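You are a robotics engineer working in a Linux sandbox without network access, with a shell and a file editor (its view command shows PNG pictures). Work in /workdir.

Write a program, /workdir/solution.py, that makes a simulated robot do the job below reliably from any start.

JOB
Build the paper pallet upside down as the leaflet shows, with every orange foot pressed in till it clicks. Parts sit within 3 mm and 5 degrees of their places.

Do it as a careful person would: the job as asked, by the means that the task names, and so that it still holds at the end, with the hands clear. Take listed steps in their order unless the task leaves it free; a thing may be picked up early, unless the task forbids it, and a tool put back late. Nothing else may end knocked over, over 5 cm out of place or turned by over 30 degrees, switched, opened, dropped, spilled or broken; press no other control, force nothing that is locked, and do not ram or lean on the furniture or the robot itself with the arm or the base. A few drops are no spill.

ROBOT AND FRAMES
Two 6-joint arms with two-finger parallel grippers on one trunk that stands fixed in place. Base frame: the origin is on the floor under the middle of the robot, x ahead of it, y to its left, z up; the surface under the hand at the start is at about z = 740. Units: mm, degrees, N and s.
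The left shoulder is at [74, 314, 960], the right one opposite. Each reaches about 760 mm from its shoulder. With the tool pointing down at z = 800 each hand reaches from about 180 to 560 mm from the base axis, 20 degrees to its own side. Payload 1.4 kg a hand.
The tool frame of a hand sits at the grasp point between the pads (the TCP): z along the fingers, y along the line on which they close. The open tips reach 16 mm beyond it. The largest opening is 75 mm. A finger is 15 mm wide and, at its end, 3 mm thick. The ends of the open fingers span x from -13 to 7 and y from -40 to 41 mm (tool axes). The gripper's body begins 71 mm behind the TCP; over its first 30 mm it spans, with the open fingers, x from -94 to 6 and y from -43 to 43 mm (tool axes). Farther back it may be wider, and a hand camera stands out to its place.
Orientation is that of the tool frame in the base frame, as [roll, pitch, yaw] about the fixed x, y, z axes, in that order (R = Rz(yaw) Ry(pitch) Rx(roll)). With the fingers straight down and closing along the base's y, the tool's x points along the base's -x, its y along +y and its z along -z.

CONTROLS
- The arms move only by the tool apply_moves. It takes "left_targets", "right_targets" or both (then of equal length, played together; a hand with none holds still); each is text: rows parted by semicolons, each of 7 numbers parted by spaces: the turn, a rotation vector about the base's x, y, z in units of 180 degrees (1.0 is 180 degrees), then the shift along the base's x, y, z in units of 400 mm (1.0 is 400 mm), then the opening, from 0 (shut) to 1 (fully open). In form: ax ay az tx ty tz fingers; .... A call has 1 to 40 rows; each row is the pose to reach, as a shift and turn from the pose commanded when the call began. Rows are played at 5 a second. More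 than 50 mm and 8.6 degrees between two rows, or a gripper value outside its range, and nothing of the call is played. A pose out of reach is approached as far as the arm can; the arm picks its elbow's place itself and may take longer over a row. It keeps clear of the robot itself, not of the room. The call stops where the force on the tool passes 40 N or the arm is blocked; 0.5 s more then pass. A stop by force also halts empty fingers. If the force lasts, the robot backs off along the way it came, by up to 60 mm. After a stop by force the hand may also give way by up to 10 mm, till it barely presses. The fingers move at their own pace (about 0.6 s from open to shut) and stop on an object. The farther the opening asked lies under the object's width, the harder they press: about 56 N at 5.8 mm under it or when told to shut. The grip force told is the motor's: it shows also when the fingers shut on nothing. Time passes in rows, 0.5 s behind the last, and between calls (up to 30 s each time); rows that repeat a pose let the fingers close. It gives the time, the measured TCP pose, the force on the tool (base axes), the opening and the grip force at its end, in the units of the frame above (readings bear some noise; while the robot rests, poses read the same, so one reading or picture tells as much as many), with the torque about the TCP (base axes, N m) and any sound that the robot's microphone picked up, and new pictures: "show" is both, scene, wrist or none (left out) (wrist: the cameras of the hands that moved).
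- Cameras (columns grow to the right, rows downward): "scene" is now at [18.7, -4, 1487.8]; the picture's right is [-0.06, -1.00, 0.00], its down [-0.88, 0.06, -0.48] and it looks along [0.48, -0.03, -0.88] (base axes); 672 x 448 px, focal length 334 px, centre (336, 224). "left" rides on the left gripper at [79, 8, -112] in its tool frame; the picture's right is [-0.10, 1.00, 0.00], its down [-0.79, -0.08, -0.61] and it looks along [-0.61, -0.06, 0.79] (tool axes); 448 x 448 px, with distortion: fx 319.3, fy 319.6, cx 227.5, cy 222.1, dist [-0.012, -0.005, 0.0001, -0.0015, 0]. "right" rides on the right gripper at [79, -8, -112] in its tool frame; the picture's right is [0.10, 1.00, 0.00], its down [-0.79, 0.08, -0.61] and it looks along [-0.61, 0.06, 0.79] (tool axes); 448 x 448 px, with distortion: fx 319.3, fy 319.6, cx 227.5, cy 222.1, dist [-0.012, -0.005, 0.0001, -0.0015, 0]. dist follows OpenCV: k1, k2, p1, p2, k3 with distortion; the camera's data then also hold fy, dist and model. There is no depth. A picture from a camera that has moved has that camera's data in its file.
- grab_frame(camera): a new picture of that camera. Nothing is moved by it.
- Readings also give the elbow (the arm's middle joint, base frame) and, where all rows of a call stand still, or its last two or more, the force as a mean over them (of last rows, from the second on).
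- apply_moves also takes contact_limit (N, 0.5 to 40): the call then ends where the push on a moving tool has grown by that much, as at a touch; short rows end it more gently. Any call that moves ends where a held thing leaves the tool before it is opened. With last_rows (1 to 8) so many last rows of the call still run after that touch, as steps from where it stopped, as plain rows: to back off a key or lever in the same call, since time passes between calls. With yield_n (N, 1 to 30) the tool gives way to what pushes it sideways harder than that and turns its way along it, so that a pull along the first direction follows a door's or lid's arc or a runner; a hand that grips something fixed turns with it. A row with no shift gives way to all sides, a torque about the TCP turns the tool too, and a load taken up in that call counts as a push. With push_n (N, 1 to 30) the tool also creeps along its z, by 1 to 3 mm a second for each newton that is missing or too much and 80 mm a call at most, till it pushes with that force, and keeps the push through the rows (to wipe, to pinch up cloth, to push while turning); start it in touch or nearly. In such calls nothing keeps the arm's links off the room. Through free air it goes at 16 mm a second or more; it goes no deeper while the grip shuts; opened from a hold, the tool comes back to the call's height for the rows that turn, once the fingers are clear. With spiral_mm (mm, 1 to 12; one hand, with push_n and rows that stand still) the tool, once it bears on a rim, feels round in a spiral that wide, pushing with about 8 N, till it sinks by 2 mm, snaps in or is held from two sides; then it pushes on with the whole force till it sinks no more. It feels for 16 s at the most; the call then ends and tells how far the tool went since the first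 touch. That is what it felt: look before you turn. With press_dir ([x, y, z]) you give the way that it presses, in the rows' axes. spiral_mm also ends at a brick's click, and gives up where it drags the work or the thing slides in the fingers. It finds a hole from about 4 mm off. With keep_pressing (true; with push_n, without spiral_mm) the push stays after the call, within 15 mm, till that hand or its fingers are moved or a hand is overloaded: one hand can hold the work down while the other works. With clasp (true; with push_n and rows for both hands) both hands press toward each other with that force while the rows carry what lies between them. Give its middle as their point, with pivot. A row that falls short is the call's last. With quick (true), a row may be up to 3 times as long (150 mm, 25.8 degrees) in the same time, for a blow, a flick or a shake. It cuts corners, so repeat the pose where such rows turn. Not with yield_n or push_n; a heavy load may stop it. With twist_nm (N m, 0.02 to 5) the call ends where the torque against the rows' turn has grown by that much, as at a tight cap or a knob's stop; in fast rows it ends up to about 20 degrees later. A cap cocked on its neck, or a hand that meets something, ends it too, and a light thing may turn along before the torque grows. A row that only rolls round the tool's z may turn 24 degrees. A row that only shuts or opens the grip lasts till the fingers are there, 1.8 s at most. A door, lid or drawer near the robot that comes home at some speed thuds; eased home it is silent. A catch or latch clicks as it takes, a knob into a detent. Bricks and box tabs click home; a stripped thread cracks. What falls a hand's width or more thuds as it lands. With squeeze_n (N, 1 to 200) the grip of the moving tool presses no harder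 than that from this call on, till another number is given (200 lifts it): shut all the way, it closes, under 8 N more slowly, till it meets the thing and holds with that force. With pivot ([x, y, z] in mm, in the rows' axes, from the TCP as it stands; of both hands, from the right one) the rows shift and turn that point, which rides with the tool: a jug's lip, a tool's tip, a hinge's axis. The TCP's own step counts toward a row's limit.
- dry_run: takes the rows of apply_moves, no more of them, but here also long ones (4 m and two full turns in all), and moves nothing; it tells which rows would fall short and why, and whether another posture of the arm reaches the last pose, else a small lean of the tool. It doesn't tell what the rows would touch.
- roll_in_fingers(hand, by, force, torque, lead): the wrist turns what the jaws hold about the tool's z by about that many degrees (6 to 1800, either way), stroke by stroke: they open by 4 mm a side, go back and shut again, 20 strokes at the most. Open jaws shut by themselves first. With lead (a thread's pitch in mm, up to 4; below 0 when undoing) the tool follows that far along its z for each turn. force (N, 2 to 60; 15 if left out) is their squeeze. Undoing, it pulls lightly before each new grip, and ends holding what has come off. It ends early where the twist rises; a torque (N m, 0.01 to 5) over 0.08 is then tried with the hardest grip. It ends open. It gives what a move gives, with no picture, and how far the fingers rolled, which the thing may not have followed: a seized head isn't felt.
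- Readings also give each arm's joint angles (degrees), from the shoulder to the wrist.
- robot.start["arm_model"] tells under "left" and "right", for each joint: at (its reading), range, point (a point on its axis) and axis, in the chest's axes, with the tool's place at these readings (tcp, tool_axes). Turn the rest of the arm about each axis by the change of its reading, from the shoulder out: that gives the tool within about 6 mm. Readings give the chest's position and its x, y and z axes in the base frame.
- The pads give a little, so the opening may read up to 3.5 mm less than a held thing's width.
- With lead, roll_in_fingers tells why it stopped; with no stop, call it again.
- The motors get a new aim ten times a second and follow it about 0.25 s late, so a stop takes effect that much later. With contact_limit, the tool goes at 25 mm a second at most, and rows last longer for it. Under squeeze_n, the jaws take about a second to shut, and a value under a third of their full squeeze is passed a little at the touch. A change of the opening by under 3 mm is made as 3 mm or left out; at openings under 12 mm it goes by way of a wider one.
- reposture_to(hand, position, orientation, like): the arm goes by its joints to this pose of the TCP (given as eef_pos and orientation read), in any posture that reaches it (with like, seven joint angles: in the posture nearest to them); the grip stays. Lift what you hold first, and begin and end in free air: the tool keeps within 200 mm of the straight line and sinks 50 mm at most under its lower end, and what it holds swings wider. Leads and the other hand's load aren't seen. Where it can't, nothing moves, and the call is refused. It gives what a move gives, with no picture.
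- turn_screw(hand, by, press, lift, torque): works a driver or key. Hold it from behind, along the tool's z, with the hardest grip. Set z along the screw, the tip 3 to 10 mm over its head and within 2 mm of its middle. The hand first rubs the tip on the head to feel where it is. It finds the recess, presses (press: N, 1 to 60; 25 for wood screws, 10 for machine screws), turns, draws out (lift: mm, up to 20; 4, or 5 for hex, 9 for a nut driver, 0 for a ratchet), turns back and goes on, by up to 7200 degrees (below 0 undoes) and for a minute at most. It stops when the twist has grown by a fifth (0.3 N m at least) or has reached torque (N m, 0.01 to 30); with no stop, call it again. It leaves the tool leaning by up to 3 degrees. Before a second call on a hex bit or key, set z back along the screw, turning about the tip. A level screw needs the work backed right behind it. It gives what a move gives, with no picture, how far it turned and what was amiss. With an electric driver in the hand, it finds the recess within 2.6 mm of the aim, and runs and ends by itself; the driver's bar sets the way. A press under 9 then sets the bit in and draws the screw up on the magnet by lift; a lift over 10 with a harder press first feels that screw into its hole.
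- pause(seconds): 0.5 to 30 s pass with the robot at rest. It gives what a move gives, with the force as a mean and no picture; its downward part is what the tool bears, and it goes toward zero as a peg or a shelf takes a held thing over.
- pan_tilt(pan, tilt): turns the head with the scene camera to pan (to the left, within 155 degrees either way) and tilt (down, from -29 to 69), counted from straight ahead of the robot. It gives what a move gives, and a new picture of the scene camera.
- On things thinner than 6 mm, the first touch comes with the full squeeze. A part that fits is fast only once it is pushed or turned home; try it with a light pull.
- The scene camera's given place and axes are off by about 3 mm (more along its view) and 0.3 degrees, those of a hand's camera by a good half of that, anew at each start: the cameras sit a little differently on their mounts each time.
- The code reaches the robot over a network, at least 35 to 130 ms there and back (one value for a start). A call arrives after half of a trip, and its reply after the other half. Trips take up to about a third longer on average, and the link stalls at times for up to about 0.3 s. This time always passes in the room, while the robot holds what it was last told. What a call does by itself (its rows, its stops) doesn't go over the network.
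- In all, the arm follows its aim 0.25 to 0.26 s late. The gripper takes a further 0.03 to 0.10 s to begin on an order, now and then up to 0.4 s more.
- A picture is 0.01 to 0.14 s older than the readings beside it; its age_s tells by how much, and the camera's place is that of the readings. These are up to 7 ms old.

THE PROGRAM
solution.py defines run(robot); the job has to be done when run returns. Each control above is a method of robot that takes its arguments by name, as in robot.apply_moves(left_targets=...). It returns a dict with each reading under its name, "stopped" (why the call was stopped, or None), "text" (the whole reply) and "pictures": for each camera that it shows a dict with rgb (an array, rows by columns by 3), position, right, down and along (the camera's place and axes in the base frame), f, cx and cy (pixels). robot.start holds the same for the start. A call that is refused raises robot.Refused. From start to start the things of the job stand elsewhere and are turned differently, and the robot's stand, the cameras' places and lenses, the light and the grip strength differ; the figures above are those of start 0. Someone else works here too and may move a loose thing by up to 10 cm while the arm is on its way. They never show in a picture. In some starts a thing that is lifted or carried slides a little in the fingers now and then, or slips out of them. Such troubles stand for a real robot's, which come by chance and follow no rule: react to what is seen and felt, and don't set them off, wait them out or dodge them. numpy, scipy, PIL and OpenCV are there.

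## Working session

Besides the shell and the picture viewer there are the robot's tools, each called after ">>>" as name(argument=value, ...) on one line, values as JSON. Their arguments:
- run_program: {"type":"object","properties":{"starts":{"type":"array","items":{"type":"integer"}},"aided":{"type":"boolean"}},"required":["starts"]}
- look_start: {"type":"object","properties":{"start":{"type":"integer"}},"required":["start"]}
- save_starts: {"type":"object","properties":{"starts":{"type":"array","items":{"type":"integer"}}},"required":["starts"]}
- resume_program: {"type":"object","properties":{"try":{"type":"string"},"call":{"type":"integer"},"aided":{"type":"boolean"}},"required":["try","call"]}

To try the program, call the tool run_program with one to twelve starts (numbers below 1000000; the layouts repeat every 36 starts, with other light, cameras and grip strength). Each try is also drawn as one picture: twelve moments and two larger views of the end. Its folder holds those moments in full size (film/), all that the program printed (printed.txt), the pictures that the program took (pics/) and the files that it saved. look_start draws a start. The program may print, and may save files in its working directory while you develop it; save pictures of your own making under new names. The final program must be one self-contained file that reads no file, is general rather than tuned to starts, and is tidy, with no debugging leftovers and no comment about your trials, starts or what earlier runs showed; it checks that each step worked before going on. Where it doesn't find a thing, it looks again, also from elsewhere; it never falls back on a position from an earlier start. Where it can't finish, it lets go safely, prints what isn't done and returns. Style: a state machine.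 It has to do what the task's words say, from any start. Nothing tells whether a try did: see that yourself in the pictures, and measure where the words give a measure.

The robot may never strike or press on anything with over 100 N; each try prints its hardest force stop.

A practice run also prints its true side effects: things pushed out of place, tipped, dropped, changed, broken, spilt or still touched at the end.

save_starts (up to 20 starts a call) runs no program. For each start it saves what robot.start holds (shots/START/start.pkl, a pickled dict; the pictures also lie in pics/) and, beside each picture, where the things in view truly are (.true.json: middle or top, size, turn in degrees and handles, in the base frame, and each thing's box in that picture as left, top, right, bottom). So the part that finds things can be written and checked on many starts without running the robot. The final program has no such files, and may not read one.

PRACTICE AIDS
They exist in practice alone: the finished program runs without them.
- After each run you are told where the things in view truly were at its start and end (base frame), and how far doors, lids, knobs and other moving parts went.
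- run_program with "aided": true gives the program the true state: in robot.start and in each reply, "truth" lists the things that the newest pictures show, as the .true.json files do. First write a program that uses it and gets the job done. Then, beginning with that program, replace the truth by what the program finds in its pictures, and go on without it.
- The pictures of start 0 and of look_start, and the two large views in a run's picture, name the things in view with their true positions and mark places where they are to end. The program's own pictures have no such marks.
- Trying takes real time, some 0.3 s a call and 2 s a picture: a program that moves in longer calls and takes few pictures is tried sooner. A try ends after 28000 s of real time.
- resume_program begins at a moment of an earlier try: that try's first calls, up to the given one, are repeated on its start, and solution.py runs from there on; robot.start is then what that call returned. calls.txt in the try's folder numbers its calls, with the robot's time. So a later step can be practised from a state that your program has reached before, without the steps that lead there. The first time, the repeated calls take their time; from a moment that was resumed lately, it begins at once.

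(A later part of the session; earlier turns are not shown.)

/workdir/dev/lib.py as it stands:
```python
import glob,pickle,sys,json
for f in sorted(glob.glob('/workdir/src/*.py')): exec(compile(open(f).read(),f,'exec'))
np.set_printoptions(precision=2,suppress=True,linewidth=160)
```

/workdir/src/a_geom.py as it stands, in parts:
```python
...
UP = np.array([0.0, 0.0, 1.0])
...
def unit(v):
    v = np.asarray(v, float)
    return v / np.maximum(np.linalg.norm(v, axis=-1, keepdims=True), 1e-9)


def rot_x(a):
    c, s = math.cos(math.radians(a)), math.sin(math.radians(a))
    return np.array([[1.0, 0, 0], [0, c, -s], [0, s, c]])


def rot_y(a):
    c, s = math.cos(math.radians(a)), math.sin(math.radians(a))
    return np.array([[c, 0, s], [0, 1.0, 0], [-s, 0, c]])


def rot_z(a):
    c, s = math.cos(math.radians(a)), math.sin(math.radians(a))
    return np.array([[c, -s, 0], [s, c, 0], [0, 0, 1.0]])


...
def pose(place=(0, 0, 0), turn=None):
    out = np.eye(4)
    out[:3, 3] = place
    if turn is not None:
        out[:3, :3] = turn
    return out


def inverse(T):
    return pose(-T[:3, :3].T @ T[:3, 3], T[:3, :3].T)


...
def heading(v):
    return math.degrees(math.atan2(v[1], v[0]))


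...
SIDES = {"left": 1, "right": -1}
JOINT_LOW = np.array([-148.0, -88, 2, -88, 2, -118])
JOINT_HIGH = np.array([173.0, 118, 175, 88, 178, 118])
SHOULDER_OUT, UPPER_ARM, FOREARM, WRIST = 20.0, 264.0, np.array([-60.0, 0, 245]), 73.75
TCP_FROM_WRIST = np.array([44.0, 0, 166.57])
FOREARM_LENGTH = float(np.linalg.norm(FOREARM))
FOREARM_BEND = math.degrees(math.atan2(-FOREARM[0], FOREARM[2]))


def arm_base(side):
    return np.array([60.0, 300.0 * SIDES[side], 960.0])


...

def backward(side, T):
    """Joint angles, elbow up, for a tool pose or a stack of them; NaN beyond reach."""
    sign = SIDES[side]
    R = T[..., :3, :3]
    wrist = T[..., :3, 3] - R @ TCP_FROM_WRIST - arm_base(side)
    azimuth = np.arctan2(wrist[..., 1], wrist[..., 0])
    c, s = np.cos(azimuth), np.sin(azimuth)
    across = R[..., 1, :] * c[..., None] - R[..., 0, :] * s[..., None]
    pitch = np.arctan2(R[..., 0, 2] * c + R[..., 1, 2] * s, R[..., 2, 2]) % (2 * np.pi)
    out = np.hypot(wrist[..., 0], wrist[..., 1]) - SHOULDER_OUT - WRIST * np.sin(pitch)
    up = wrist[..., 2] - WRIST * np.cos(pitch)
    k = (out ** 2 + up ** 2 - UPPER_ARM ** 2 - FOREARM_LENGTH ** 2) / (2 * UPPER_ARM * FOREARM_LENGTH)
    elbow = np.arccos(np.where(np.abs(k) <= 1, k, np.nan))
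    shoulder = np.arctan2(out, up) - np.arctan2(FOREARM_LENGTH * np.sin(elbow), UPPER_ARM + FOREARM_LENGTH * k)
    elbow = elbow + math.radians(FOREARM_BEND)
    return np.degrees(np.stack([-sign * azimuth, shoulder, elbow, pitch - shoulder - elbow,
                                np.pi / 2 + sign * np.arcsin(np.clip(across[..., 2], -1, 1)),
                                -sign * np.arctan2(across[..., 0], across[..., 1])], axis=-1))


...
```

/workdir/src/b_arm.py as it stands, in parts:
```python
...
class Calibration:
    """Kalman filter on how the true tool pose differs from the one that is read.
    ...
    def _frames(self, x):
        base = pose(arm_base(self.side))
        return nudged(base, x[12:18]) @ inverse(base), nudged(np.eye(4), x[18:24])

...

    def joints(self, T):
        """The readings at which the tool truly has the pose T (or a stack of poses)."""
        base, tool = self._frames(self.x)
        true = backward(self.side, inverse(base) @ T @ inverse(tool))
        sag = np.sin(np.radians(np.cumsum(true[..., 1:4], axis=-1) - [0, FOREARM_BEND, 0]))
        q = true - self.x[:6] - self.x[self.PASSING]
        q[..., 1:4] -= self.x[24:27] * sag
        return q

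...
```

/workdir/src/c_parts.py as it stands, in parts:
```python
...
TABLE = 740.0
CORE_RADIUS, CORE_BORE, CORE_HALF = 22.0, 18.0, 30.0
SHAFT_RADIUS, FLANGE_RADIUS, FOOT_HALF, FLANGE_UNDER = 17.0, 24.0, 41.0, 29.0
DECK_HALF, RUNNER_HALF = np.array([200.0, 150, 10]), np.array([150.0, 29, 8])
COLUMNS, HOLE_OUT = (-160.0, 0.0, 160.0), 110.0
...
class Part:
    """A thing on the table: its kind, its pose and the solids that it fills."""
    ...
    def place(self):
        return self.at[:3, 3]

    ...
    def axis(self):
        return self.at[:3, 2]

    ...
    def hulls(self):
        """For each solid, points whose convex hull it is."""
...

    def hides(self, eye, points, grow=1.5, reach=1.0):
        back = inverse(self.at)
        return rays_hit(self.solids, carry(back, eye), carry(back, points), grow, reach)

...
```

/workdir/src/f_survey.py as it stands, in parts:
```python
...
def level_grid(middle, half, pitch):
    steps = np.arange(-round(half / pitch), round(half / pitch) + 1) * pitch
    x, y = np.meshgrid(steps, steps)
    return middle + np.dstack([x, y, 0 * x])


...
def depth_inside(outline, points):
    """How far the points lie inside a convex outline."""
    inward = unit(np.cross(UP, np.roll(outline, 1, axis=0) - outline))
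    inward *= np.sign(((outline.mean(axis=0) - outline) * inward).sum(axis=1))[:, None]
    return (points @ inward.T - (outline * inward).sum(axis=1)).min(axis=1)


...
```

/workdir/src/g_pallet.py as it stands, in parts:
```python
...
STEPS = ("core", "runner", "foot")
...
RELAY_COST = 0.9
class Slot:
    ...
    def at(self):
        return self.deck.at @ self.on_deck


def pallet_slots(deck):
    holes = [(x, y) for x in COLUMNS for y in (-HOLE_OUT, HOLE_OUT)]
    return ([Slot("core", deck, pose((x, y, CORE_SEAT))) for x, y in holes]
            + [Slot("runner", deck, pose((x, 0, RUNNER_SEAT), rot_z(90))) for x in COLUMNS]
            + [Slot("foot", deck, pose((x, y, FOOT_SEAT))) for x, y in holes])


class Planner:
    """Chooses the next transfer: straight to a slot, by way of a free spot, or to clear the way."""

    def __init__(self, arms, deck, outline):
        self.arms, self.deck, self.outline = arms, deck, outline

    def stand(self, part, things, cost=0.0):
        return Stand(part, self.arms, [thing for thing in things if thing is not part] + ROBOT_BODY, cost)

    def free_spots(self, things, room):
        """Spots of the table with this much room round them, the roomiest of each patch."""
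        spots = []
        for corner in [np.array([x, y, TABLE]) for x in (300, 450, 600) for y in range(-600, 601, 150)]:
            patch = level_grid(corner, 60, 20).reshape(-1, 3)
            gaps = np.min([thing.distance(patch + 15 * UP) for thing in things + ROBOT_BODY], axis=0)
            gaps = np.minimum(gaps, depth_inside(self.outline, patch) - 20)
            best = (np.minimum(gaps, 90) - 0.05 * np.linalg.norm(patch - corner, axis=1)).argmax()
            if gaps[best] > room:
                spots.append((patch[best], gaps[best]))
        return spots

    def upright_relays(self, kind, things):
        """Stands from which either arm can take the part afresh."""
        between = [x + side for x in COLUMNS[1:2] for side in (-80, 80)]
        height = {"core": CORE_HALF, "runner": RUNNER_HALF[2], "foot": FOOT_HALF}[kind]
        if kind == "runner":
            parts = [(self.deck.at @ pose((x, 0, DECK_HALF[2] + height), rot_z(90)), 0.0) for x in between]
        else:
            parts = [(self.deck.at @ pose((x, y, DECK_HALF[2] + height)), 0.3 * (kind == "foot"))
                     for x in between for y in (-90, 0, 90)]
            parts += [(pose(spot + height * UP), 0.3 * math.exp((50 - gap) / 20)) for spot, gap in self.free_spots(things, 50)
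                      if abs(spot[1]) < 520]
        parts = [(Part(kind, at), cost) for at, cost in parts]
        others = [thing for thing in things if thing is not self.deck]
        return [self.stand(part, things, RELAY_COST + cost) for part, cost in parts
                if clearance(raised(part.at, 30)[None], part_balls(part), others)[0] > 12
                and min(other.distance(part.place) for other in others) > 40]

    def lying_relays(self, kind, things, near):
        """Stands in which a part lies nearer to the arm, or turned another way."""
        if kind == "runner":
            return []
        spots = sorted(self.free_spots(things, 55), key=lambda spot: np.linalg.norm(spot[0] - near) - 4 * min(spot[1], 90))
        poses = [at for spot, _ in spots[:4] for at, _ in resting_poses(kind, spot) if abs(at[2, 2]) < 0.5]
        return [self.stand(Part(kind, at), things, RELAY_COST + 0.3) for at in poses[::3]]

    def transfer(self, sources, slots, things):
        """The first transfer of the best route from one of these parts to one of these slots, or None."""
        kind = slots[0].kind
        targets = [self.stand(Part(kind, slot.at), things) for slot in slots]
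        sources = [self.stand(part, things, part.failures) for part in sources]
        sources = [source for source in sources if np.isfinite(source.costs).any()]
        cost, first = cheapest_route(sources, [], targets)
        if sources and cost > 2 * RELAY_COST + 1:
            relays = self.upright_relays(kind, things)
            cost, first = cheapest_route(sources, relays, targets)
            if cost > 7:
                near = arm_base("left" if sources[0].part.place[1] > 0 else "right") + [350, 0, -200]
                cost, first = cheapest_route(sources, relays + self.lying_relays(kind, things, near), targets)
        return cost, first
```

```bash
cd /workdir && python - <<'E'
p='/workdir/src/a_geom.py'; s=open(p).read()
i=s.index('def backward(side, T):')
s=s[:i]+'''def arm_plane(side, T):
    """For tool poses: the arm's azimuth, the wrist's pitch, and how far out and up the forearm's end lies."""
    R = T[..., :3, :3]
    wrist = T[..., :3, 3] - R @ TCP_FROM_WRIST - arm_base(side)
    azimuth = np.arctan2(wrist[..., 1], wrist[..., 0])
    pitch = np.arctan2(R[..., 0, 2] * np.cos(azimuth) + R[..., 1, 2] * np.sin(azimuth), R[..., 2, 2]) % (2 * np.pi)
    out = np.hypot(wrist[..., 0], wrist[..., 1]) - SHOULDER_OUT - WRIST * np.sin(pitch)
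    return azimuth, pitch, out, wrist[..., 2] - WRIST * np.cos(pitch)


def overreach(side, T):
    """The shifts by which tool poses lie beyond the arm's reach."""
    azimuth, _, out, up = arm_plane(side, T)
    excess = np.maximum(1 - LONGEST_REACH / np.hypot(out, up), 0)
    return np.stack([out * np.cos(azimuth), out * np.sin(azimuth), up], axis=-1) * excess[..., None]


def backward(side, T):
    """Joint angles, elbow up, for a tool pose or a stack of them; beyond reach the arm falls short."""
    sign = SIDES[side]
    azimuth, pitch, out, up = arm_plane(side, T)
    across = T[..., 1, :3] * np.cos(azimuth)[..., None] - T[..., 0, :3] * np.sin(azimuth)[..., None]
    span = np.clip(np.hypot(out, up), 50, LONGEST_REACH)
    elbow = np.arccos((span ** 2 - UPPER_ARM ** 2 - FOREARM_LENGTH ** 2) / (2 * UPPER_ARM * FOREARM_LENGTH))
    shoulder = np.arctan2(out, up) - np.arctan2(FOREARM_LENGTH * np.sin(elbow), UPPER_ARM + FOREARM_LENGTH * np.cos(elbow))
    elbow = elbow + math.radians(FOREARM_BEND)
    return np.degrees(np.stack([-sign * azimuth, shoulder, elbow, pitch - shoulder - elbow,
                                np.pi / 2 + sign * np.arcsin(np.clip(across[..., 2], -1, 1)),
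                                -sign * np.arctan2(across[..., 0], across[..., 1])], axis=-1))


def joint_room(q):
    """Degrees left to the nearest joint stop."""
    return np.minimum(q - JOINT_LOW, JOINT_HIGH - q).min(axis=-1)
'''
s=s.replace('''FOREARM_BEND = math.degrees(math.atan2(-FOREARM[0], FOREARM[2]))
''','''FOREARM_BEND = math.degrees(math.atan2(-FOREARM[0], FOREARM[2]))
LONGEST_REACH = UPPER_ARM + FOREARM_LENGTH - 1.8
''')
open(p,'w').write(s)

p='/workdir/src/b_arm.py'; s=open(p).read()
s=s.replace('''    def joints(self, T):
        """The readings at which the tool truly has the pose T (or a stack of poses)."""
        base, tool = self._frames(self.x)
        true = backward(self.side, inverse(base) @ T @ inverse(tool))
''','''    def nominal(self, T):
        base, tool = self._frames(self.x)
        return inverse(base) @ T @ inverse(tool)

    def joints(self, T):
        """The readings at which the tool truly has the pose T (or a stack of poses)."""
        true = backward(self.side, self.nominal(T))
''')
open(p,'w').write(s)
E
cat > src/e_plan.py <<'E'


# ------------------------------------------------------------------ grasps

DOWN = np.diag([-1.0, 1, -1])
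PAD = np.array([-3.0, 0, 1])
FINGER_END = 16.0
ROBOT_BODY = [Part("robot", pose((0, 0, 585)), [(np.array([166.0, 440, 300]), 0.0, False)]),
              Part("robot", pose((0, 0, 1200)), [(np.array([60.0, 60, 400]), 0.0, True)])] + [
              Part("robot", pose(arm_base(side)), [(np.array([55.0, 55, 90]), 0.0, True)]) for side in SIDES]


def finger_rows(width):
    """Slices through a finger, from its tip back: z, least and greatest x, inner and outer y."""
    z = np.array([14.0, 4, -8, -21, -35, -49, -63])
    back = np.interp(z, [-58, -48, -35, -20, 0, 16], [-94, -72, -53, -36, -16, -6])
    return np.c_[z, back, np.full(7, 6.0), np.full(7, width / 2), width / 2 + 4 + 0.3 * (14 - z)]


def hand_balls(side, width):
    """Balls that fill the hand at an opening: x, y, z and radius in the tool's frame."""
    balls = [(x, y, -84, 18) for x in (-80, -56, -32, -8) for y in (-28, 0, 28)]
    balls += [(-44, 0, -125, 38), (-44, 0, -190, 68), (25, 0, -128, 12), (55, 0, -128, 12), (87, 8 * SIDES[side], -123, 20)]
    for z, back, front, inner, outer in finger_rows(width):
        radius = (outer - inner) / 2
        for x in np.linspace(back + radius, front - radius, 2 if z > 0 else 4):
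            balls += [(x, sense * (inner + radius), z, radius) for sense in (-1, 1)]
    return np.array(balls)


def part_balls(part):
    if part.kind == "runner":
        return np.array([(x, y, 0, 11) for x in np.linspace(-142, 142, 15) for y in (-20, 0, 20)])
    return np.array([(0, 0, z, 26) for z in ((-24, 0, 28) if part.kind == "foot" else (-16, 16))])


def clearance(tools, balls, obstacles):
    """For each tool pose, the least gap between its balls and the table or the obstacles, up to 30."""
    points = (tools[:, :3, :3] @ balls[:, :3].T + tools[:, :3, 3:]).transpose(0, 2, 1).reshape(-1, 3)
    radii = np.tile(balls[:, 3], len(tools))
    low, high = points.T - radii - 30, points.T + radii + 30
    gaps = np.minimum(points[:, 2] - TABLE - radii, 30)
    for obstacle in obstacles:
        least, most = obstacle.bounds()
        near = np.flatnonzero((low[0] < most[0]) & (high[0] > least[0]) & (low[1] < most[1]) & (high[1] > least[1])
                              & (low[2] < most[2]))
        gaps[near] = np.minimum(gaps[near], obstacle.distance(points[near]) - radii[near])
    return gaps.reshape(len(tools), -1).min(axis=1)


class Grasp:
    """A way to hold a part: how far along it, how the hand leans against it, and the width held.

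    An awkward grasp may also stop short of the part's middle, or close askew to it.
    """

    def __init__(self, along, lean, width, cost=0.0, short=0.0, skew=0.0):
        self.along, self.lean, self.width, self.cost, self.short, self.skew = along, lean, width, cost, short, skew
        self.opening = 72 if skew else min(width + 16, 72)

    def tools(self, part, side):
        """The tool poses that hold the part in this way."""
        turn = rot_y(self.lean) @ DOWN
        if part.kind == "runner":
            tip = FINGER_END * math.cos(math.radians(self.lean)) + 6 * abs(math.sin(math.radians(self.lean)))
            return part.at @ SPINS[[0, len(SPINS) // 2]] @ pose((self.along, 0, tip - 4.5), turn)
        first = UP if abs(part.axis[2]) < 0.8 else part.place - arm_base(side)
        across = unit(np.cross(part.axis, first))
        frame = pose(part.place + part.axis * self.along, np.c_[np.cross(across, part.axis), across, part.axis])
        return frame @ SPINS @ pose(turn=rot_x(self.skew) @ turn) @ pose(-PAD - self.short * UP)


def hole_in_sight(along, lean):
    """Whether the hand's camera sees one of the holes of a runner that is held in this way."""
    holes = (np.array([[-HOLE_OUT, 0, 0], [HOLE_OUT, 0, 0]]) - [along, 0, 0]) @ rot_y(lean) @ DOWN
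    angles = np.degrees(np.arctan2(79 - holes[:, 0], 115 + holes[:, 2]))
    return bool(np.any((angles > 7) & (angles < 51)))


SPINS = np.array([pose(turn=rot_z(angle)) for angle in range(0, 360, 12)])
GRASPS = {
    "core": [Grasp(16, lean, 44, 0.004 * abs(lean)) for lean in range(-64, 65, 8)],
    "foot": [Grasp(35, lean, 48, 0.008 * abs(lean)) for lean in range(-84, 85, 6)],
    "runner": [Grasp(along, lean, 58, 0.01 * abs(along)) for along in range(-90, 91, 15) for lean in range(-45, 28, 9)
               if hole_in_sight(along, lean)],
}
AWKWARD_GRASPS = {
    "core": [Grasp(along, lean, 44, (short / 11) ** 2, short) for along in (-16, 0, 16, 23) for short in (0, 7, 13, 19)
             for lean in range(-132, 133, 6)],
    "foot": [Grasp(along, sense * lean, width, (short / 9) ** 2 + (skew / 22) ** 2, short, skew)
             for along, width in ((35, 48), (8, 34), (-20, 34)) for short in (0, 6, 11) for skew in (0, -18, 18, -34, 34)
             for lean in range(24, 157, 12) for sense in (-1, 1)],
    "runner": [Grasp(along, lean, 58, 0.01 * abs(along)) for along in range(-125, 126, 25) for lean in range(-60, 61, 15)],
}


def backed_off(tools, share=1.0):
    """Where the hand waits and looks before it goes in to these poses."""
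    out = np.array(tools)
    out[..., :3, 3] += share * (35 * UP - 55 * out[..., :3, 2])
    return out


def raised(tools, by):
    out = np.array(tools)
    out[..., 2, 3] += by
    return out


def reach_costs(arm, tools, width, obstacles):
    """How awkward it is to go to each pose, back off from it and lift from it; infinite if it can't be done."""
    ways = np.array([tools, backed_off(tools, 0.35), backed_off(tools), raised(tools, 70)])
    beyond = overreach(arm.side, arm.calibration.nominal(ways))
    ways[..., :3, 3] -= beyond
    beyond = np.linalg.norm(beyond, axis=-1)
    joints = arm.calibration.joints(ways)
    room = np.minimum(joint_room(joints[0]), joint_room(joints[1:]).min(axis=0) + 2)
    costs = np.full(len(tools), np.inf)
    fit = np.flatnonzero((room > 3) & (beyond[0] == 0) & (beyond[1] < 4) & (tools[:, 2, 2] < 0.15))
    if len(fit):
        gap = clearance(ways[:3, fit].reshape(-1, 4, 4), hand_balls(arm.side, width), obstacles).reshape(3, -1).min(axis=0)
        lean, stretch = np.arccos(-tools[fit, 2, 2].clip(-1, 1)), joints[0, fit, 2] - FOREARM_BEND - 8
        costs[fit] = (np.where(gap > 0.5, 2.5 * np.exp(-gap.clip(0) / 4), np.inf) + 2 * np.exp(-room[fit] / 8)
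                      + 2 * np.exp(-stretch / 10) + 0.6 * lean ** 2 + 0.5 * np.abs(tools[fit, 2, 1]) + tools[fit, 2, 1] ** 2)
    return costs


class Stand:
    """A pose in which a part rests, with the cost and the best tool pose for each arm and grasp there."""

    def __init__(self, part, arms, grasps, obstacles, cost=0.0):
        self.part, self.cost = part, cost
        self.options = [(arm, grasp) for arm in arms for grasp in grasps]
        tools = np.array([grasp.tools(part, arm.side) for arm, grasp in self.options])
        costs = np.empty(tools.shape[:2])
        for arm, opening in {(arm, grasp.opening) for arm, grasp in self.options}:
            these = [(a, grasp.opening) == (arm, opening) for a, grasp in self.options]
            costs[these] = reach_costs(arm, tools[these].reshape(-1, 4, 4), opening, obstacles).reshape(-1, tools.shape[1])
        self.costs = costs.min(axis=1) + [grasp.cost / 2 for _, grasp in self.options]
        self.tools = tools[np.arange(len(tools)), costs.argmin(axis=1)]


class Transfer:
    """One arm taking a part at one tool pose and putting it down at another."""

    def __init__(self, part, arm, grasp, take, put, cost):
        self.part, self.arm, self.grasp, self.take, self.put, self.cost = part, arm, grasp, take, put, cost
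        self.goal = self.slot = None

    @classmethod
    def between(cls, source, target):
        costs = source.costs + target.costs + source.cost + target.cost
        best = int(costs.argmin())
        transfer = cls(source.part, *source.options[best], source.tools[best], target.tools[best], costs[best])
        transfer.goal = target.part.at
        return transfer


def cheapest_route(sources, relays, targets):
    """The cheapest chain of up to three transfers from a source to a target: its cost and its first transfer."""
    onward = {target: 0.0 for target in targets}
    for _ in range(2):
        onward.update({relay: min(Transfer.between(relay, stand).cost + rest for stand, rest in onward.items())
                       for relay in relays})
    routes = [(Transfer.between(source, stand), rest) for source in sources for stand, rest in onward.items()]
    return min(((first.cost + rest, first) for first, rest in routes), key=lambda route: route[0], default=(np.inf, None))
E
python - <<'E'
p='/workdir/src/c_parts.py'; s=open(p).read()
s=s.replace('''    def hides(self''','''    def bounds(self):
        """The lowest and the highest corner of a box round the part."""
        half = np.max([half + abs(height) * UP for half, height, _ in self.solids], axis=0)
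        reach = np.abs(self.at[:3, :3]) @ half
        return self.place - reach, self.place + reach

    def hides(self''')
open(p,'w').write(s)
p='/workdir/src/g_pallet.py'; s=open(p).read()
i=s.index('class Planner:')
s=s[:i]+'''class Planner:
    """Chooses the next transfer: straight to a slot, by way of a free spot, or to get at a part."""

    def __init__(self, arms, deck, outline):
        self.arms, self.deck, self.outline = arms, deck, outline

    def stand(self, part, things, cost=0.0):
        return Stand(part, self.arms, GRASPS[part.kind], [thing for thing in things if thing is not part] + ROBOT_BODY, cost)

    def free_spots(self, things, room):
        """Spots of the table with this much room round them, the roomiest of each patch, with their room."""
        spots = []
        for corner in [np.array([x, y, TABLE]) for x in (300, 440, 580) for y in range(-600, 601, 150)]:
            patch = level_grid(corner, 70, 14).reshape(-1, 3)
            gaps = np.min([thing.distance(patch + 15 * UP) for thing in things + ROBOT_BODY], axis=0)
            gaps = np.minimum(gaps, depth_inside(self.outline, patch) - 20)
            best = (np.minimum(gaps, room + 40) - 0.05 * np.linalg.norm(patch - corner, axis=1)).argmax()
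            if gaps[best] > room:
                spots.append((patch[best], gaps[best]))
        return spots

    def relays(self, kind, things):
        """Stands in which the part is upright and can be taken afresh, also by the other arm."""
        height = {"core": CORE_HALF, "runner": RUNNER_HALF[2], "foot": FOOT_HALF}[kind]
        lanes = [(a + b) / 2 for a, b in zip(COLUMNS, COLUMNS[1:])]
        poses = [(self.deck.at @ pose((x, y, DECK_HALF[2] + height), rot_z(90)), 0.3 * (kind == "foot"))
                 for x in lanes for y in ((0,) if kind == "runner" else (-90, 0, 90))]
        if kind != "runner":
            poses += [(pose(spot + height * UP), 0.3 * math.exp((50 - gap) / 20))
                      for spot, gap in self.free_spots(things, 50) if abs(spot[1]) < 520]
        others = [thing for thing in things if thing is not self.deck]
        return [self.stand(Part(kind, at), things, RELAY_COST + cost) for at, cost in poses
                if clearance(raised(at, 15)[None], part_balls(Part(kind, at)), others)[0] > 12]

    def route(self, parts, slots, things):
        """The cost and the first transfer of the best route from one of these parts to one of these slots."""
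        targets = [self.stand(Part(slot.kind, slot.at), things) for slot in slots]
        sources = [self.stand(part, things, part.failures) for part in parts]
        sources = [source for source in sources if np.isfinite(source.costs).any()]
        cost, first = cheapest_route(sources, [], targets)
        if sources and cost > 2 * RELAY_COST + 1:
            cost, first = cheapest_route(sources, self.relays(slots[0].kind, things), targets)
        if first:
            first.slot = next((slot for slot in slots if np.allclose(slot.at, first.goal)), None)
        return cost, first

    def fetch(self, part, things, away_from=None):
        """The transfer that sets the part down, lying or standing as it does, where it is easy to take; or None."""
        others = [thing for thing in things if thing is not part]
        stand = Stand(part, self.arms, AWKWARD_GRASPS[part.kind], things + ROBOT_BODY)
        spots = self.free_spots(others, 60 if part.kind == "runner" else 48)
        spots = [(spot, gap) for spot, gap in spots if away_from is None or np.linalg.norm(spot - away_from) > 200]
        height = part.place[2] - min(hull[:, 2].min() for hull in part.hulls())
        goals = np.array([pose(spot + height * UP, rot_z(turn) @ part.at[:3, :3]) for spot, _ in spots for turn in range(0, 360, 20)])
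        if not len(goals):
            return None
        gaps = clearance(raised(goals, 8), part_balls(part), others)
        room = np.repeat([math.exp((48 - gap) / 20) for _, gap in spots], 18) + np.where(gaps > 0, 0, np.inf)
        best = None
        for option in [option for option in np.argsort(stand.costs)[:12] if np.isfinite(stand.costs[option])]:
            (arm, grasp), take = stand.options[option], stand.tools[option]
            puts, out = goals @ inverse(part.at) @ take, (goals[:, :3, 3] - arm_base(arm.side))[:, :2]
            handy = ((np.linalg.norm(out, axis=1) - 400) / 130) ** 2 + 0.4 * (1 + (unit(out) * goals[:, :2, 2]).sum(axis=1))
            costs = stand.costs[option] + 0.5 * reach_costs(arm, puts, grasp.opening, others + ROBOT_BODY) + room + handy
            if costs.min() < (best.cost if best else np.inf):
                best = Transfer(part, arm, grasp, take, puts[costs.argmin()], costs.min())
                best.goal = goals[costs.argmin()]
        return best

    def next_transfer(self, parts, slots, things, loose):
        """What to move next so that one of these parts comes into one of these slots, or None."""
        cost, best = self.route(parts, slots, things)
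        if cost < 6.5:
            return best
        choices = [(cost, best)]
        for part in parts:
            fetch = self.fetch(part, things)
            choices.append((fetch.cost + 2.5 + part.failures if fetch else np.inf, fetch))
        if min(cost for cost, _ in choices) > 8:
            pairs = [(np.linalg.norm(other.place - part.place), other, part) for part in parts for other in loose if other is not part]
            for distance, other, part in sorted(pairs, key=lambda pair: pair[0])[:3]:
                if distance < 220:
                    freed = self.fetch(part, [thing for thing in things if thing is not other])
                    fetch = self.fetch(other, things, part.place)
                    if fetch:
                        choices.append((0.5 * fetch.cost + other.failures + 3 + (freed.cost if freed else 12), fetch))
        cost, best = min(choices, key=lambda choice: choice[0])
        return best if np.isfinite(cost) else None
'''
open(p,'w').write(s)
E
cat > dev/p2.py <<'E'
exec(open('/workdir/dev/lib.py').read()); import time
D=pickle.load(open('data/worlds.pkl','rb')); SC=pickle.load(open('data/scenes.pkl','rb'))
class A:
    def __init__(s,side): s.side=side; s.calibration=Calibration(side)
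arms=[A('left'),A('right')]
for s in [int(a) for a in sys.argv[1:]] or range(36):
    t0=time.time(); W=[Part(*p) for p in D[s][0]]; deck=[p for p in W if p.kind=='deck'][0]; slots=pallet_slots(deck); P=Planner(arms,deck,D[s][1]); out=[]
    for p in W[1:]:
        t=min([t for t in SC[s]['truth'] if p.kind in t['name']],key=lambda t:np.linalg.norm(p.place-t['centre'])); p.at[:2,3]=t['centre'][:2]
    for n in range(40):
        free=[x for x in slots if x.part is None]
        if not free: break
        free=[x for x in free if x.kind==free[0].kind]; used=[x.part for x in slots]
        free=[max(free,key=lambda x:np.linalg.norm(x.at[:3,3]-arm_base('right')))] if free[0].kind=='runner' else free
        loose=[p for p in W if p.kind in STEPS and p not in used]; src=[p for p in loose if p.kind==free[0].kind]
        t=P.next_transfer(src,free,W,loose)
        if not t: out.append('STUCK %s %s'%(free[0].kind,[(*p.place[:2].round().tolist(),round(heading(p.axis))) for p in src])); break
        g=t.grasp; fetch=g not in GRASPS[t.part.kind]
        if fetch: out.append('[%s%s (%d,%d) a%d l%d s%d k%d:%.1f]'%(t.part.kind[0],t.arm.side[0].upper(),*t.part.place[:2],g.along,g.lean,g.short,g.skew,t.cost))
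        elif t.cost>1.9 or not t.slot: out.append('%s%s%d%s:%.1f'%(t.part.kind[0],t.arm.side[0].upper(),g.lean,'' if t.slot else '^',t.cost))
        t.part.at=t.goal
        if t.slot: t.slot.part=t.part
    print(s,'%.0fs'%(time.time()-t0),n,' '.join(out),flush=True)
E
export OMP_NUM_THREADS=1 OPENBLAS_NUM_THREADS=1; (timeout 560 python dev/p2.py $(seq 0 17) > /tmp/p_a.txt 2>&1 & timeout 560 python dev/p2.py $(seq 18 35) > /tmp/p_b.txt 2>&1; wait); cat /tmp/p_a.txt /tmp/p_b.txt | cut -c1-420
```

```text
0 8s 21 fL-48:2.6 [fL (587,256) a35 l84 s6 k0:1.1] fL36:3.7 [fL (661,462) a8 l-132 s6 k-18:2.2] fL-48:3.5 [fL (764,421) a35 l36 s11 k-18:2.9] fL36^:3.0 [fL (764,262) a35 l36 s6 k-34:3.5] fL36^:3.0 fR-30:2.2
1 4s 7 [fL (686,311) a-20 l-120 s6 k0:2.0] [fL (671,154) a35 l-132 s6 k-18:2.5] STUCK core [(816.0, 311.0, 0)]
2 10s 22 rL-45:3.1 fL-60^:2.8 fL-66^:2.9 [fL (300,331) a35 l-96 s0 k0:1.0] fL-66^:3.2 [fL (440,589) a35 l-96 s0 k0:1.1] fL-48:2.9 [fL (663,375) a8 l-120 s6 k0:1.6] fL-48:5.1 [fL (659,262) a35 l-60 s6 k-18:2.4] fL-48:4.7
3 16s 26 fL36^:2.9 [fL (402,548) a35 l-96 s0 k0:1.1] fL-48:2.8 [fL (536,468) a-20 l-96 s6 k0:1.3] [fL (440,450) a35 l84 s0 k0:0.5] fL36^:2.9 [fL (608,474) a35 l-120 s0 k0:1.5] fL36^:2.8 [fL (440,450) a35 l84 s0 k0:0.6] fL36^:2.9 [fL (701,404) a8 l-132 s6 k0:2.0] [fL (440,450) a35 l-84 s0 k0:0.9] fL-48:2.8
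4 7s 18 cL-48^:2.1 fL-48:3.0 fL42:4.5 fL-66^:3.1 [fL (485,501) a35 l-96 s0 k0:1.0] fL-48:3.0 [fL (686,262) a35 l-132 s6 k18:2.1] fL-48:2.9 STUCK foot [(666.0, 158.0, -94)]
5 8s 21 cL32:1.9 fL-72^:3.3 fL-72^:3.5 fL-48:3.5 [fL (359,467) a35 l84 s0 k0:0.5] fL30:5.2 [fL (546,208) a35 l72 s0 k0:0.8] fL36^:3.0 [fL (571,43) a8 l-108 s6 k0:1.6] fL-48:3.1
6 7s 22 fL-48:2.7 fL-48:4.8 fL36^:3.0 [fL (604,260) a35 l84 s6 k0:1.1] fL36^:2.9 [fL (369,208) a-20 l-96 s6 k0:1.2] fL-48^:2.6 [fL (638,387) a35 l-108 s6 k18:2.2] fL-48^:2.5
7 4s 19 fL36:3.1 fL36^:2.9 fL-72^:3.4 [fL (536,399) a35 l-108 s0 k0:1.2] fL-48:2.8 [fL (660,421) a8 l-120 s6 k0:1.7] fL-48:4.3
8 9s 19 cL-48^:2.1 rR-45:2.2 fL-72:4.7 fL42:5.7 [fL (463,391) a35 l-96 s0 k0:1.0] fL-48:3.0 [fL (572,238) a35 l72 s0 k0:1.0] fL36^:2.9 [fL (707,313) a35 l-132 s6 k34:3.7] fL-48:3.5 STUCK foot [(731.0, 102.0, 0)]
9 4s 19 cR16:2.5 fL-42:3.2 fL-48:4.0 fL30:4.9 fL-72^:3.4 fL-72^:3.5 [fL (328,285) a35 l84 s0 k0:0.5] fL36^:2.9
10 4s 7 [fL (638,279) a35 l60 s0 k0:1.0] [fL (723,503) a35 l36 s6 k-18:2.5] STUCK core [(784.0, 305.0, 0)]
11 6s 22 fL-66^:3.2 fL-66^:3.3 fL36^:2.8 fL-66^:3.2 [fL (548,483) a35 l84 s6 k0:1.3] fL36^:2.9 [fL (641,385) a8 l-120 s6 k0:1.6] fL-48:3.7
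12 127s 39 rR-18^:2.9 [fL (312,461) a8 l84 s6 k0:0.8] [fL (314,600) a35 l84 s0 k0:0.6] [fL (314,600) a35 l84 s0 k0:0.6] [fL (314,600) a35 l84 s0 k0:0.6] [fL (314,600) a35 l84 s0 k0:0.6] [fL (314,600) a35 l84 s0 k0:0.6] [fL (314,600) a35 l84 s0 k0:0.6] [fL (314,600) a35 l84 s0 k0:0.6] [fL (314,600) a35 l84 s0 k0:0.6] [fL (314,600) a35 l84 s0 k0:0.6] [fL (314,600) a35 l84 s0 k0:0.6] [fL (314,600) a35 l84 s0 k0:0.6] [fL
13 16s 24 cL-56^:3.0 [fL (499,225) a8 l72 s6 k0:0.8] fL36:3.8 [fL (511,411) a8 l72 s6 k-18:1.2] fL36^:3.0 [fL (467,473) a35 l-96 s0 k0:1.0] fL-48:2.8 [fL (550,345) a35 l-108 s0 k0:1.1] fL-48:3.1 [fL (671,308) a-20 l-120 s6 k0:1.8] fL-48:5.0 [fL (691,218) a35 l72 s11 k0:2.9] fL36^:3.0
14 11s 19 cR-56:1.9 fL-48:2.6 [fL (530,319) a35 l-96 s0 k0:1.0] fL36:4.5 [fL (484,479) a35 l-96 s0 k0:1.0] fL-48:2.8 [fL (670,200) a35 l-132 s0 k0:1.7] fL-48:4.7 [fL (682,297) a8 l84 s11 k0:2.5] fL36^:3.2 STUCK foot [(761.0, 372.0, 100)]
15 8s 39 cR-56:2.5 [rR (415,-533) a0 l-15 s0 k0:2.0] [rR (425,-381) a0 l-15 s0 k0:1.9] [rR (440,-450) a0 l-15 s0 k0:1.9] [rR (440,-450) a0 l-15 s0 k0:1.9] [rR (440,-450) a0 l-15 s0 k0:1.9] [rR (440,-450) a0 l-15 s0 k0:1.9] [rR (440,-450) a0 l-15 s0 k0:1.9] [rR (440,-450) a0 l-15 s0 k0:1.9] [rR (440,-450) a0 l-15 s0 k0:1.9] [rR (440,-450) a0 l-15 s0 k0:1.9] [rR (440,-450) a0 l-15 s0 k0:1.9] [rR (440,-450) a0 l-15 s0 k
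16 9s 21 cR-56:2.6 rR-45:2.2 fL36:3.4 [fL (450,309) a-20 l-84 s6 k0:1.2] fL-48:2.8 [fL (550,485) a35 l-108 s0 k0:1.2] fL-48:3.0 [fL (624,330) a35 l-120 s0 k0:1.4] fL-48:3.4 [fL (730,336) a-20 l-132 s6 k0:2.2] [fL (440,450) a35 l-84 s0 k0:0.9] fL-48^:2.5 fR-30:1.9
17 36s 39 cL8^:1.1 rR-45:4.4 fL36:2.8 fL-60:3.8 [fL (499,482) a35 l-96 s0 k0:1.1] fL-48:2.8 fL-54^:3.8 [fL (634,323) a35 l48 s6 k-18:1.3] [fL (440,450) a35 l84 s0 k0:0.5] [fL (440,450) a35 l84 s0 k0:0.5] [fL (440,450) a35 l84 s0 k0:0.5] [fL (440,450) a35 l84 s0 k0:0.5] [fL (440,450) a35 l84 s0 k0:0.5] [fL (440,450) a35 l84 s0 k0:0.5] [fL (440,450) a35 l84 s0 k0:0.5] [fL (440,450) a35 l84 s0 k0:0.5] [fL (440,450) a35 
18 36s 39 cL-32^:1.5 fL-54:2.7 fL-72:3.5 fL-66:6.1 [fL (574,452) a35 l-120 s0 k0:1.5] fL-48:3.1 [fL (725,451) a35 l36 s6 k-18:1.7] [fL (440,300) a35 l84 s0 k0:0.5] [fL (440,300) a35 l84 s0 k0:0.5] [fL (440,300) a35 l84 s0 k0:0.5] [fL (440,300) a35 l84 s0 k0:0.5] [fL (440,300) a35 l84 s0 k0:0.5] [fL (440,300) a35 l84 s0 k0:0.5] [fL (440,300) a35 l84 s0 k0:0.5] [fL (440,300) a35 l84 s0 k0:0.5] [fL (440,300) a35 l84 s0 
19 4s 21 cL-48^:2.0 fL36:3.6 fL36^:3.1 fL36^:3.3 [fL (655,453) a8 l-120 s6 k0:1.7] fL-48:4.3 [fL (762,357) a-20 l-132 s11 k0:3.8] fL-72^:3.2 fR-30:2.0
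20 8s 21 cR-56:2.6 fL36:4.0 fL-48:2.8 fR30:4.6 [fL (494,228) a35 l84 s0 k0:0.7] fL36^:3.0 [fL (443,394) a35 l-96 s0 k0:1.0] fL-54^:2.6 [fL (666,378) a8 l84 s11 k0:2.4] fL36^:3.1
21 4s 19 fL-48:3.6 fL30:4.7 fL36^:2.8 fL-66^:3.1 fL-48:4.6 [fL (593,85) a8 l60 s6 k0:1.0] fL36^:3.2
22 10s 20 fL36^:2.9 fL36^:3.0 [fL (290,517) a8 l84 s6 k0:0.7] fL36^:2.9 [fL (526,252) a35 l-96 s0 k0:1.0] fL-42:3.0 fL-66^:2.9 STUCK foot [(458.0, 267.0, 0)]
23 10s 39 [rR (548,-305) a0 l-15 s0 k0:2.0] [rR (440,-258) a0 l-15 s0 k0:2.0] [rR (440,-258) a0 l-15 s0 k0:2.0] [rR (440,-258) a0 l-15 s0 k0:2.0] [rR (440,-258) a0 l-15 s0 k0:2.0] [rR (440,-258) a0 l-15 s0 k0:2.0] [rR (440,-258) a0 l-15 s0 k0:2.0] [rR (440,-258) a0 l-15 s0 k0:2.0] [rR (440,-258) a0 l-15 s0 k0:2.0] [rR (440,-258) a0 l-15 s0 k0:2.0] [rR (440,-258) a0 l-15 s0 k0:2.0] [rR (440,-258) a0 l-15 s0 k0:2.0] [r
24 9s 39 [rR (395,-384) a0 l-15 s0 k0:1.9] [rR (440,-422) a0 l-15 s0 k0:1.9] [rR (440,-422) a0 l-15 s0 k0:1.9] [rR (440,-422) a0 l-15 s0 k0:1.9] [rR (440,-422) a0 l-15 s0 k0:1.9] [rR (440,-422) a0 l-15 s0 k0:1.9] [rR (440,-422) a0 l-15 s0 k0:1.9] [rR (440,-422) a0 l-15 s0 k0:1.9] [rR (440,-422) a0 l-15 s0 k0:1.9] [rR (440,-422) a0 l-15 s0 k0:1.9] [rR (440,-422) a0 l-15 s0 k0:1.9] [rR (440,-422) a0 l-15 s0 k0:1.9] [rR
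25 11s 23 cL8^:1.1 fL30:4.5 fL-60^:2.7 [fL (340,455) a35 l84 s0 k0:0.7] fL36^:2.8 [fL (300,558) a35 l84 s0 k0:0.6] fL36^:2.9 [fL (426,579) a35 l-96 s0 k0:1.0] fL-48:2.8 [fL (539,275) a35 l-96 s0 k0:1.1] fL-48:3.1
26 6s 20 fL-48:2.7 fL36:3.2 fL-48:3.5 [fL (413,136) a8 l84 s6 k0:0.7] fL36^:3.0 fL-66^:3.1 [fL (629,195) a35 l-120 s0 k0:1.5] fL-60^:2.9
27 5s 39 [rR (349,-413) a0 l-15 s0 k0:1.9] [rR (440,-450) a0 l-15 s0 k0:1.9] [rR (440,-450) a0 l-15 s0 k0:1.9] [rR (440,-450) a0 l-15 s0 k0:1.9] [rR (440,-450) a0 l-15 s0 k0:1.9] [rR (440,-450) a0 l-15 s0 k0:1.9] [rR (440,-450) a0 l-15 s0 k0:1.9] [rR (440,-450) a0 l-15 s0 k0:1.9] [rR (440,-450) a0 l-15 s0 k0:1.9] [rR (440,-450) a0 l-15 s0 k0:1.9] [rR (440,-450) a0 l-15 s0 k0:1.9] [rR (440,-450) a0 l-15 s0 k0:1.9] [rR
28 7s 20 rR-45:2.6 fL-48:3.0 fL36:5.0 fL-42:3.7 [fL (454,420) a35 l-96 s0 k0:0.9] fL-48:2.8 [fL (555,291) a35 l84 s0 k0:0.8] fL36^:2.9 [fL (684,204) a35 l-132 s0 k34:3.1] fL-48^:2.5 fR-24:1.9
29 7s 22 fL36^:2.9 fL36^:3.1 fL-60^:3.8 [fL (509,379) a35 l-96 s0 k0:1.0] fL-60^:2.7 [fL (420,466) a35 l-96 s0 k0:1.0] fL-48:2.7 [fL (601,220) a8 l-108 s6 k0:1.4] fL-48:3.4
30 5s 7 [fL (554,423) a35 l84 s6 k0:1.3] [fL (622,302) a35 l-120 s0 k0:2.0] STUCK core [(754.0, 343.0, 0)]
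31 2s 16 cL-56:2.1 fL36:3.4 fL-48:3.1 fL36:4.7 fL-72^:3.4 fL-48:4.8
32 7s 19 cL-40^:1.7 fL-48:2.5 fL-48:2.9 fL36^:2.8 [fL (506,233) a35 l72 s0 k0:0.6] fL36^:3.0 [fL (658,261) a8 l-120 s6 k0:1.6] fL-48:3.5 STUCK foot [(686.0, 0.0, -177)]
33 10s 23 rR-45:2.8 fL36:3.3 fL-66^:3.1 [fL (583,334) a35 l-108 s0 k0:1.3] fL-48:2.9 [fL (693,340) a8 l96 s11 k0:2.8] fL36^:2.8 [fL (695,432) a35 l36 s6 k-34:3.3] fL36^:2.9 fL-30:2.0 [fL (679,219) a8 l84 s11 k0:3.6] fL36^:2.9 fR-30:2.1
34 7s 21 rR-45:1.9 fL36^:2.8 fL-66^:3.1 [fL (618,250) a35 l84 s6 k0:1.6] fL36^:2.9 [fL (622,27) a35 l-132 s6 k18:2.3] fL-48:3.2 [fL (736,411) a35 l-120 s11 k34:4.9] fL-48:3.4
35 14s 27 fL36^:2.8 [fL (633,399) a35 l60 s0 k0:0.9] fL36^:3.2 [fL (448,385) a8 l72 s6 k0:1.1] fL36^:2.8 [fL (505,428) a35 l84 s0 k0:0.8] fL36^:2.9 [fL (682,303) a35 l60 s6 k18:2.4] fL36^:2.9 fL-24:2.1 [fL (569,647) a35 l-120 s6 k-18:2.6] [fL (440,450) a35 l84 s0 k0:0.5] fL36^:3.0 fR-36:2.1
```

```bash
cd /workdir && cat > dev/p4.py <<'E'
exec(open('/workdir/dev/lib.py').read()); import time
D=pickle.load(open('data/worlds.pkl','rb')); SC=pickle.load(open('data/scenes.pkl','rb'))
class A:
    def __init__(s,side): s.side=side; s.calibration=Calibration(side)
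arms=[A('left'),A('right')]
def world(s):
    W=[Part(*p) for p in D[s][0]]
    for p in W[1:]:
        t=min([t for t in SC[s]['truth'] if p.kind in t['name']],key=lambda t:np.linalg.norm(p.place-t['centre'])); p.at[:2,3]=t['centre'][:2]
    return W,W[1]
if __name__=='__main__' and len(sys.argv)==1:
  for s in range(36):
    W,deck=world(s); slots=pallet_slots(deck); P=Planner(arms,deck,D[s][1]); out=[]; base=W[:2]
    for k in STEPS:
        sl=[x for x in slots if x.kind==k]
        for x in sl:
            st=P.stand(Part(k,x.at),base); i=st.costs.argmin()
            if st.costs[i]>1.6: out.append('%s(%d,%d)%s l%d:%.1f'%(k[0],*x.at[:2,3],st.options[i][0].side[0],st.options[i][1].lean,st.costs[i]))
        base=base+[Part(k,x.at) for x in sl]
    if out: print(s,*out)
E
python dev/p4.py; python dev/s1.py 10 30 4 8 32 17 > /dev/null
```

```text
0 f(577,-45)r l-30:1.9 f(585,114)l l-30:1.8
1 f(571,-145)r l-24:1.7 f(576,14)l l-36:1.8
2 f(567,57)l l-30:1.6 f(576,217)l l-24:1.7
3 f(541,-40)r l-30:1.7 f(552,119)l l-24:1.6
4 f(599,-15)r l-42:1.8 f(592,143)l l-30:1.8
6 f(504,-35)r l-24:1.6
8 f(634,-190)r l-36:1.7 f(634,-30)r l-42:2.1 f(635,129)l l-36:1.9
10 f(612,-143)r l-30:1.8 f(613,16)l l-42:2.0
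11 f(517,-36)r l-24:1.6
13 f(584,-29)r l-36:1.8 f(584,130)l l-24:1.8
14 f(585,-239)r l-24:1.7 f(584,-79)r l-30:1.6 f(584,80)l l-30:1.6
15 r(611,0)l l-45:inf f(620,-108)l l-84:inf f(601,110)l l-48:2.4
16 f(616,-129)r l-30:1.6 f(600,29)l l-42:2.0 f(584,188)l l-24:1.7
17 r(606,37)r l-45:2.7 f(616,146)l l-84:inf f(596,-72)r l-54:2.2
18 f(643,-245)r l-36:1.7 f(635,-85)r l-42:2.1 f(628,73)l l-42:1.7
19 f(582,-89)r l-30:1.7 f(577,70)l l-30:1.6
23 r(612,-7)l l-45:inf f(618,102)l l-84:inf f(607,-117)r l-48:2.8 f(458,109)l l-12:1.6
24 r(601,-44)l l-45:inf f(608,-154)r l-66:4.6 f(595,65)l l-54:2.3
26 f(546,33)l l-30:1.7
27 r(215,-76)l l-45:inf f(541,12)l l-42:2.0 f(527,-207)r l12:1.7 f(222,33)r l0:2.2 f(208,-186)l l-84:inf
28 f(585,-139)r l-24:1.7 f(584,20)l l-36:1.9
29 f(520,-87)r l-18:1.6
30 f(534,-30)l l-36:1.7
31 f(534,-30)l l-36:1.7
32 f(584,-29)r l-36:1.8 f(584,130)l l-24:1.8
33 f(557,-126)r l-24:1.7 f(557,33)l l-30:1.7
35 f(585,-39)r l-36:1.7 f(584,120)l l-30:1.8
```

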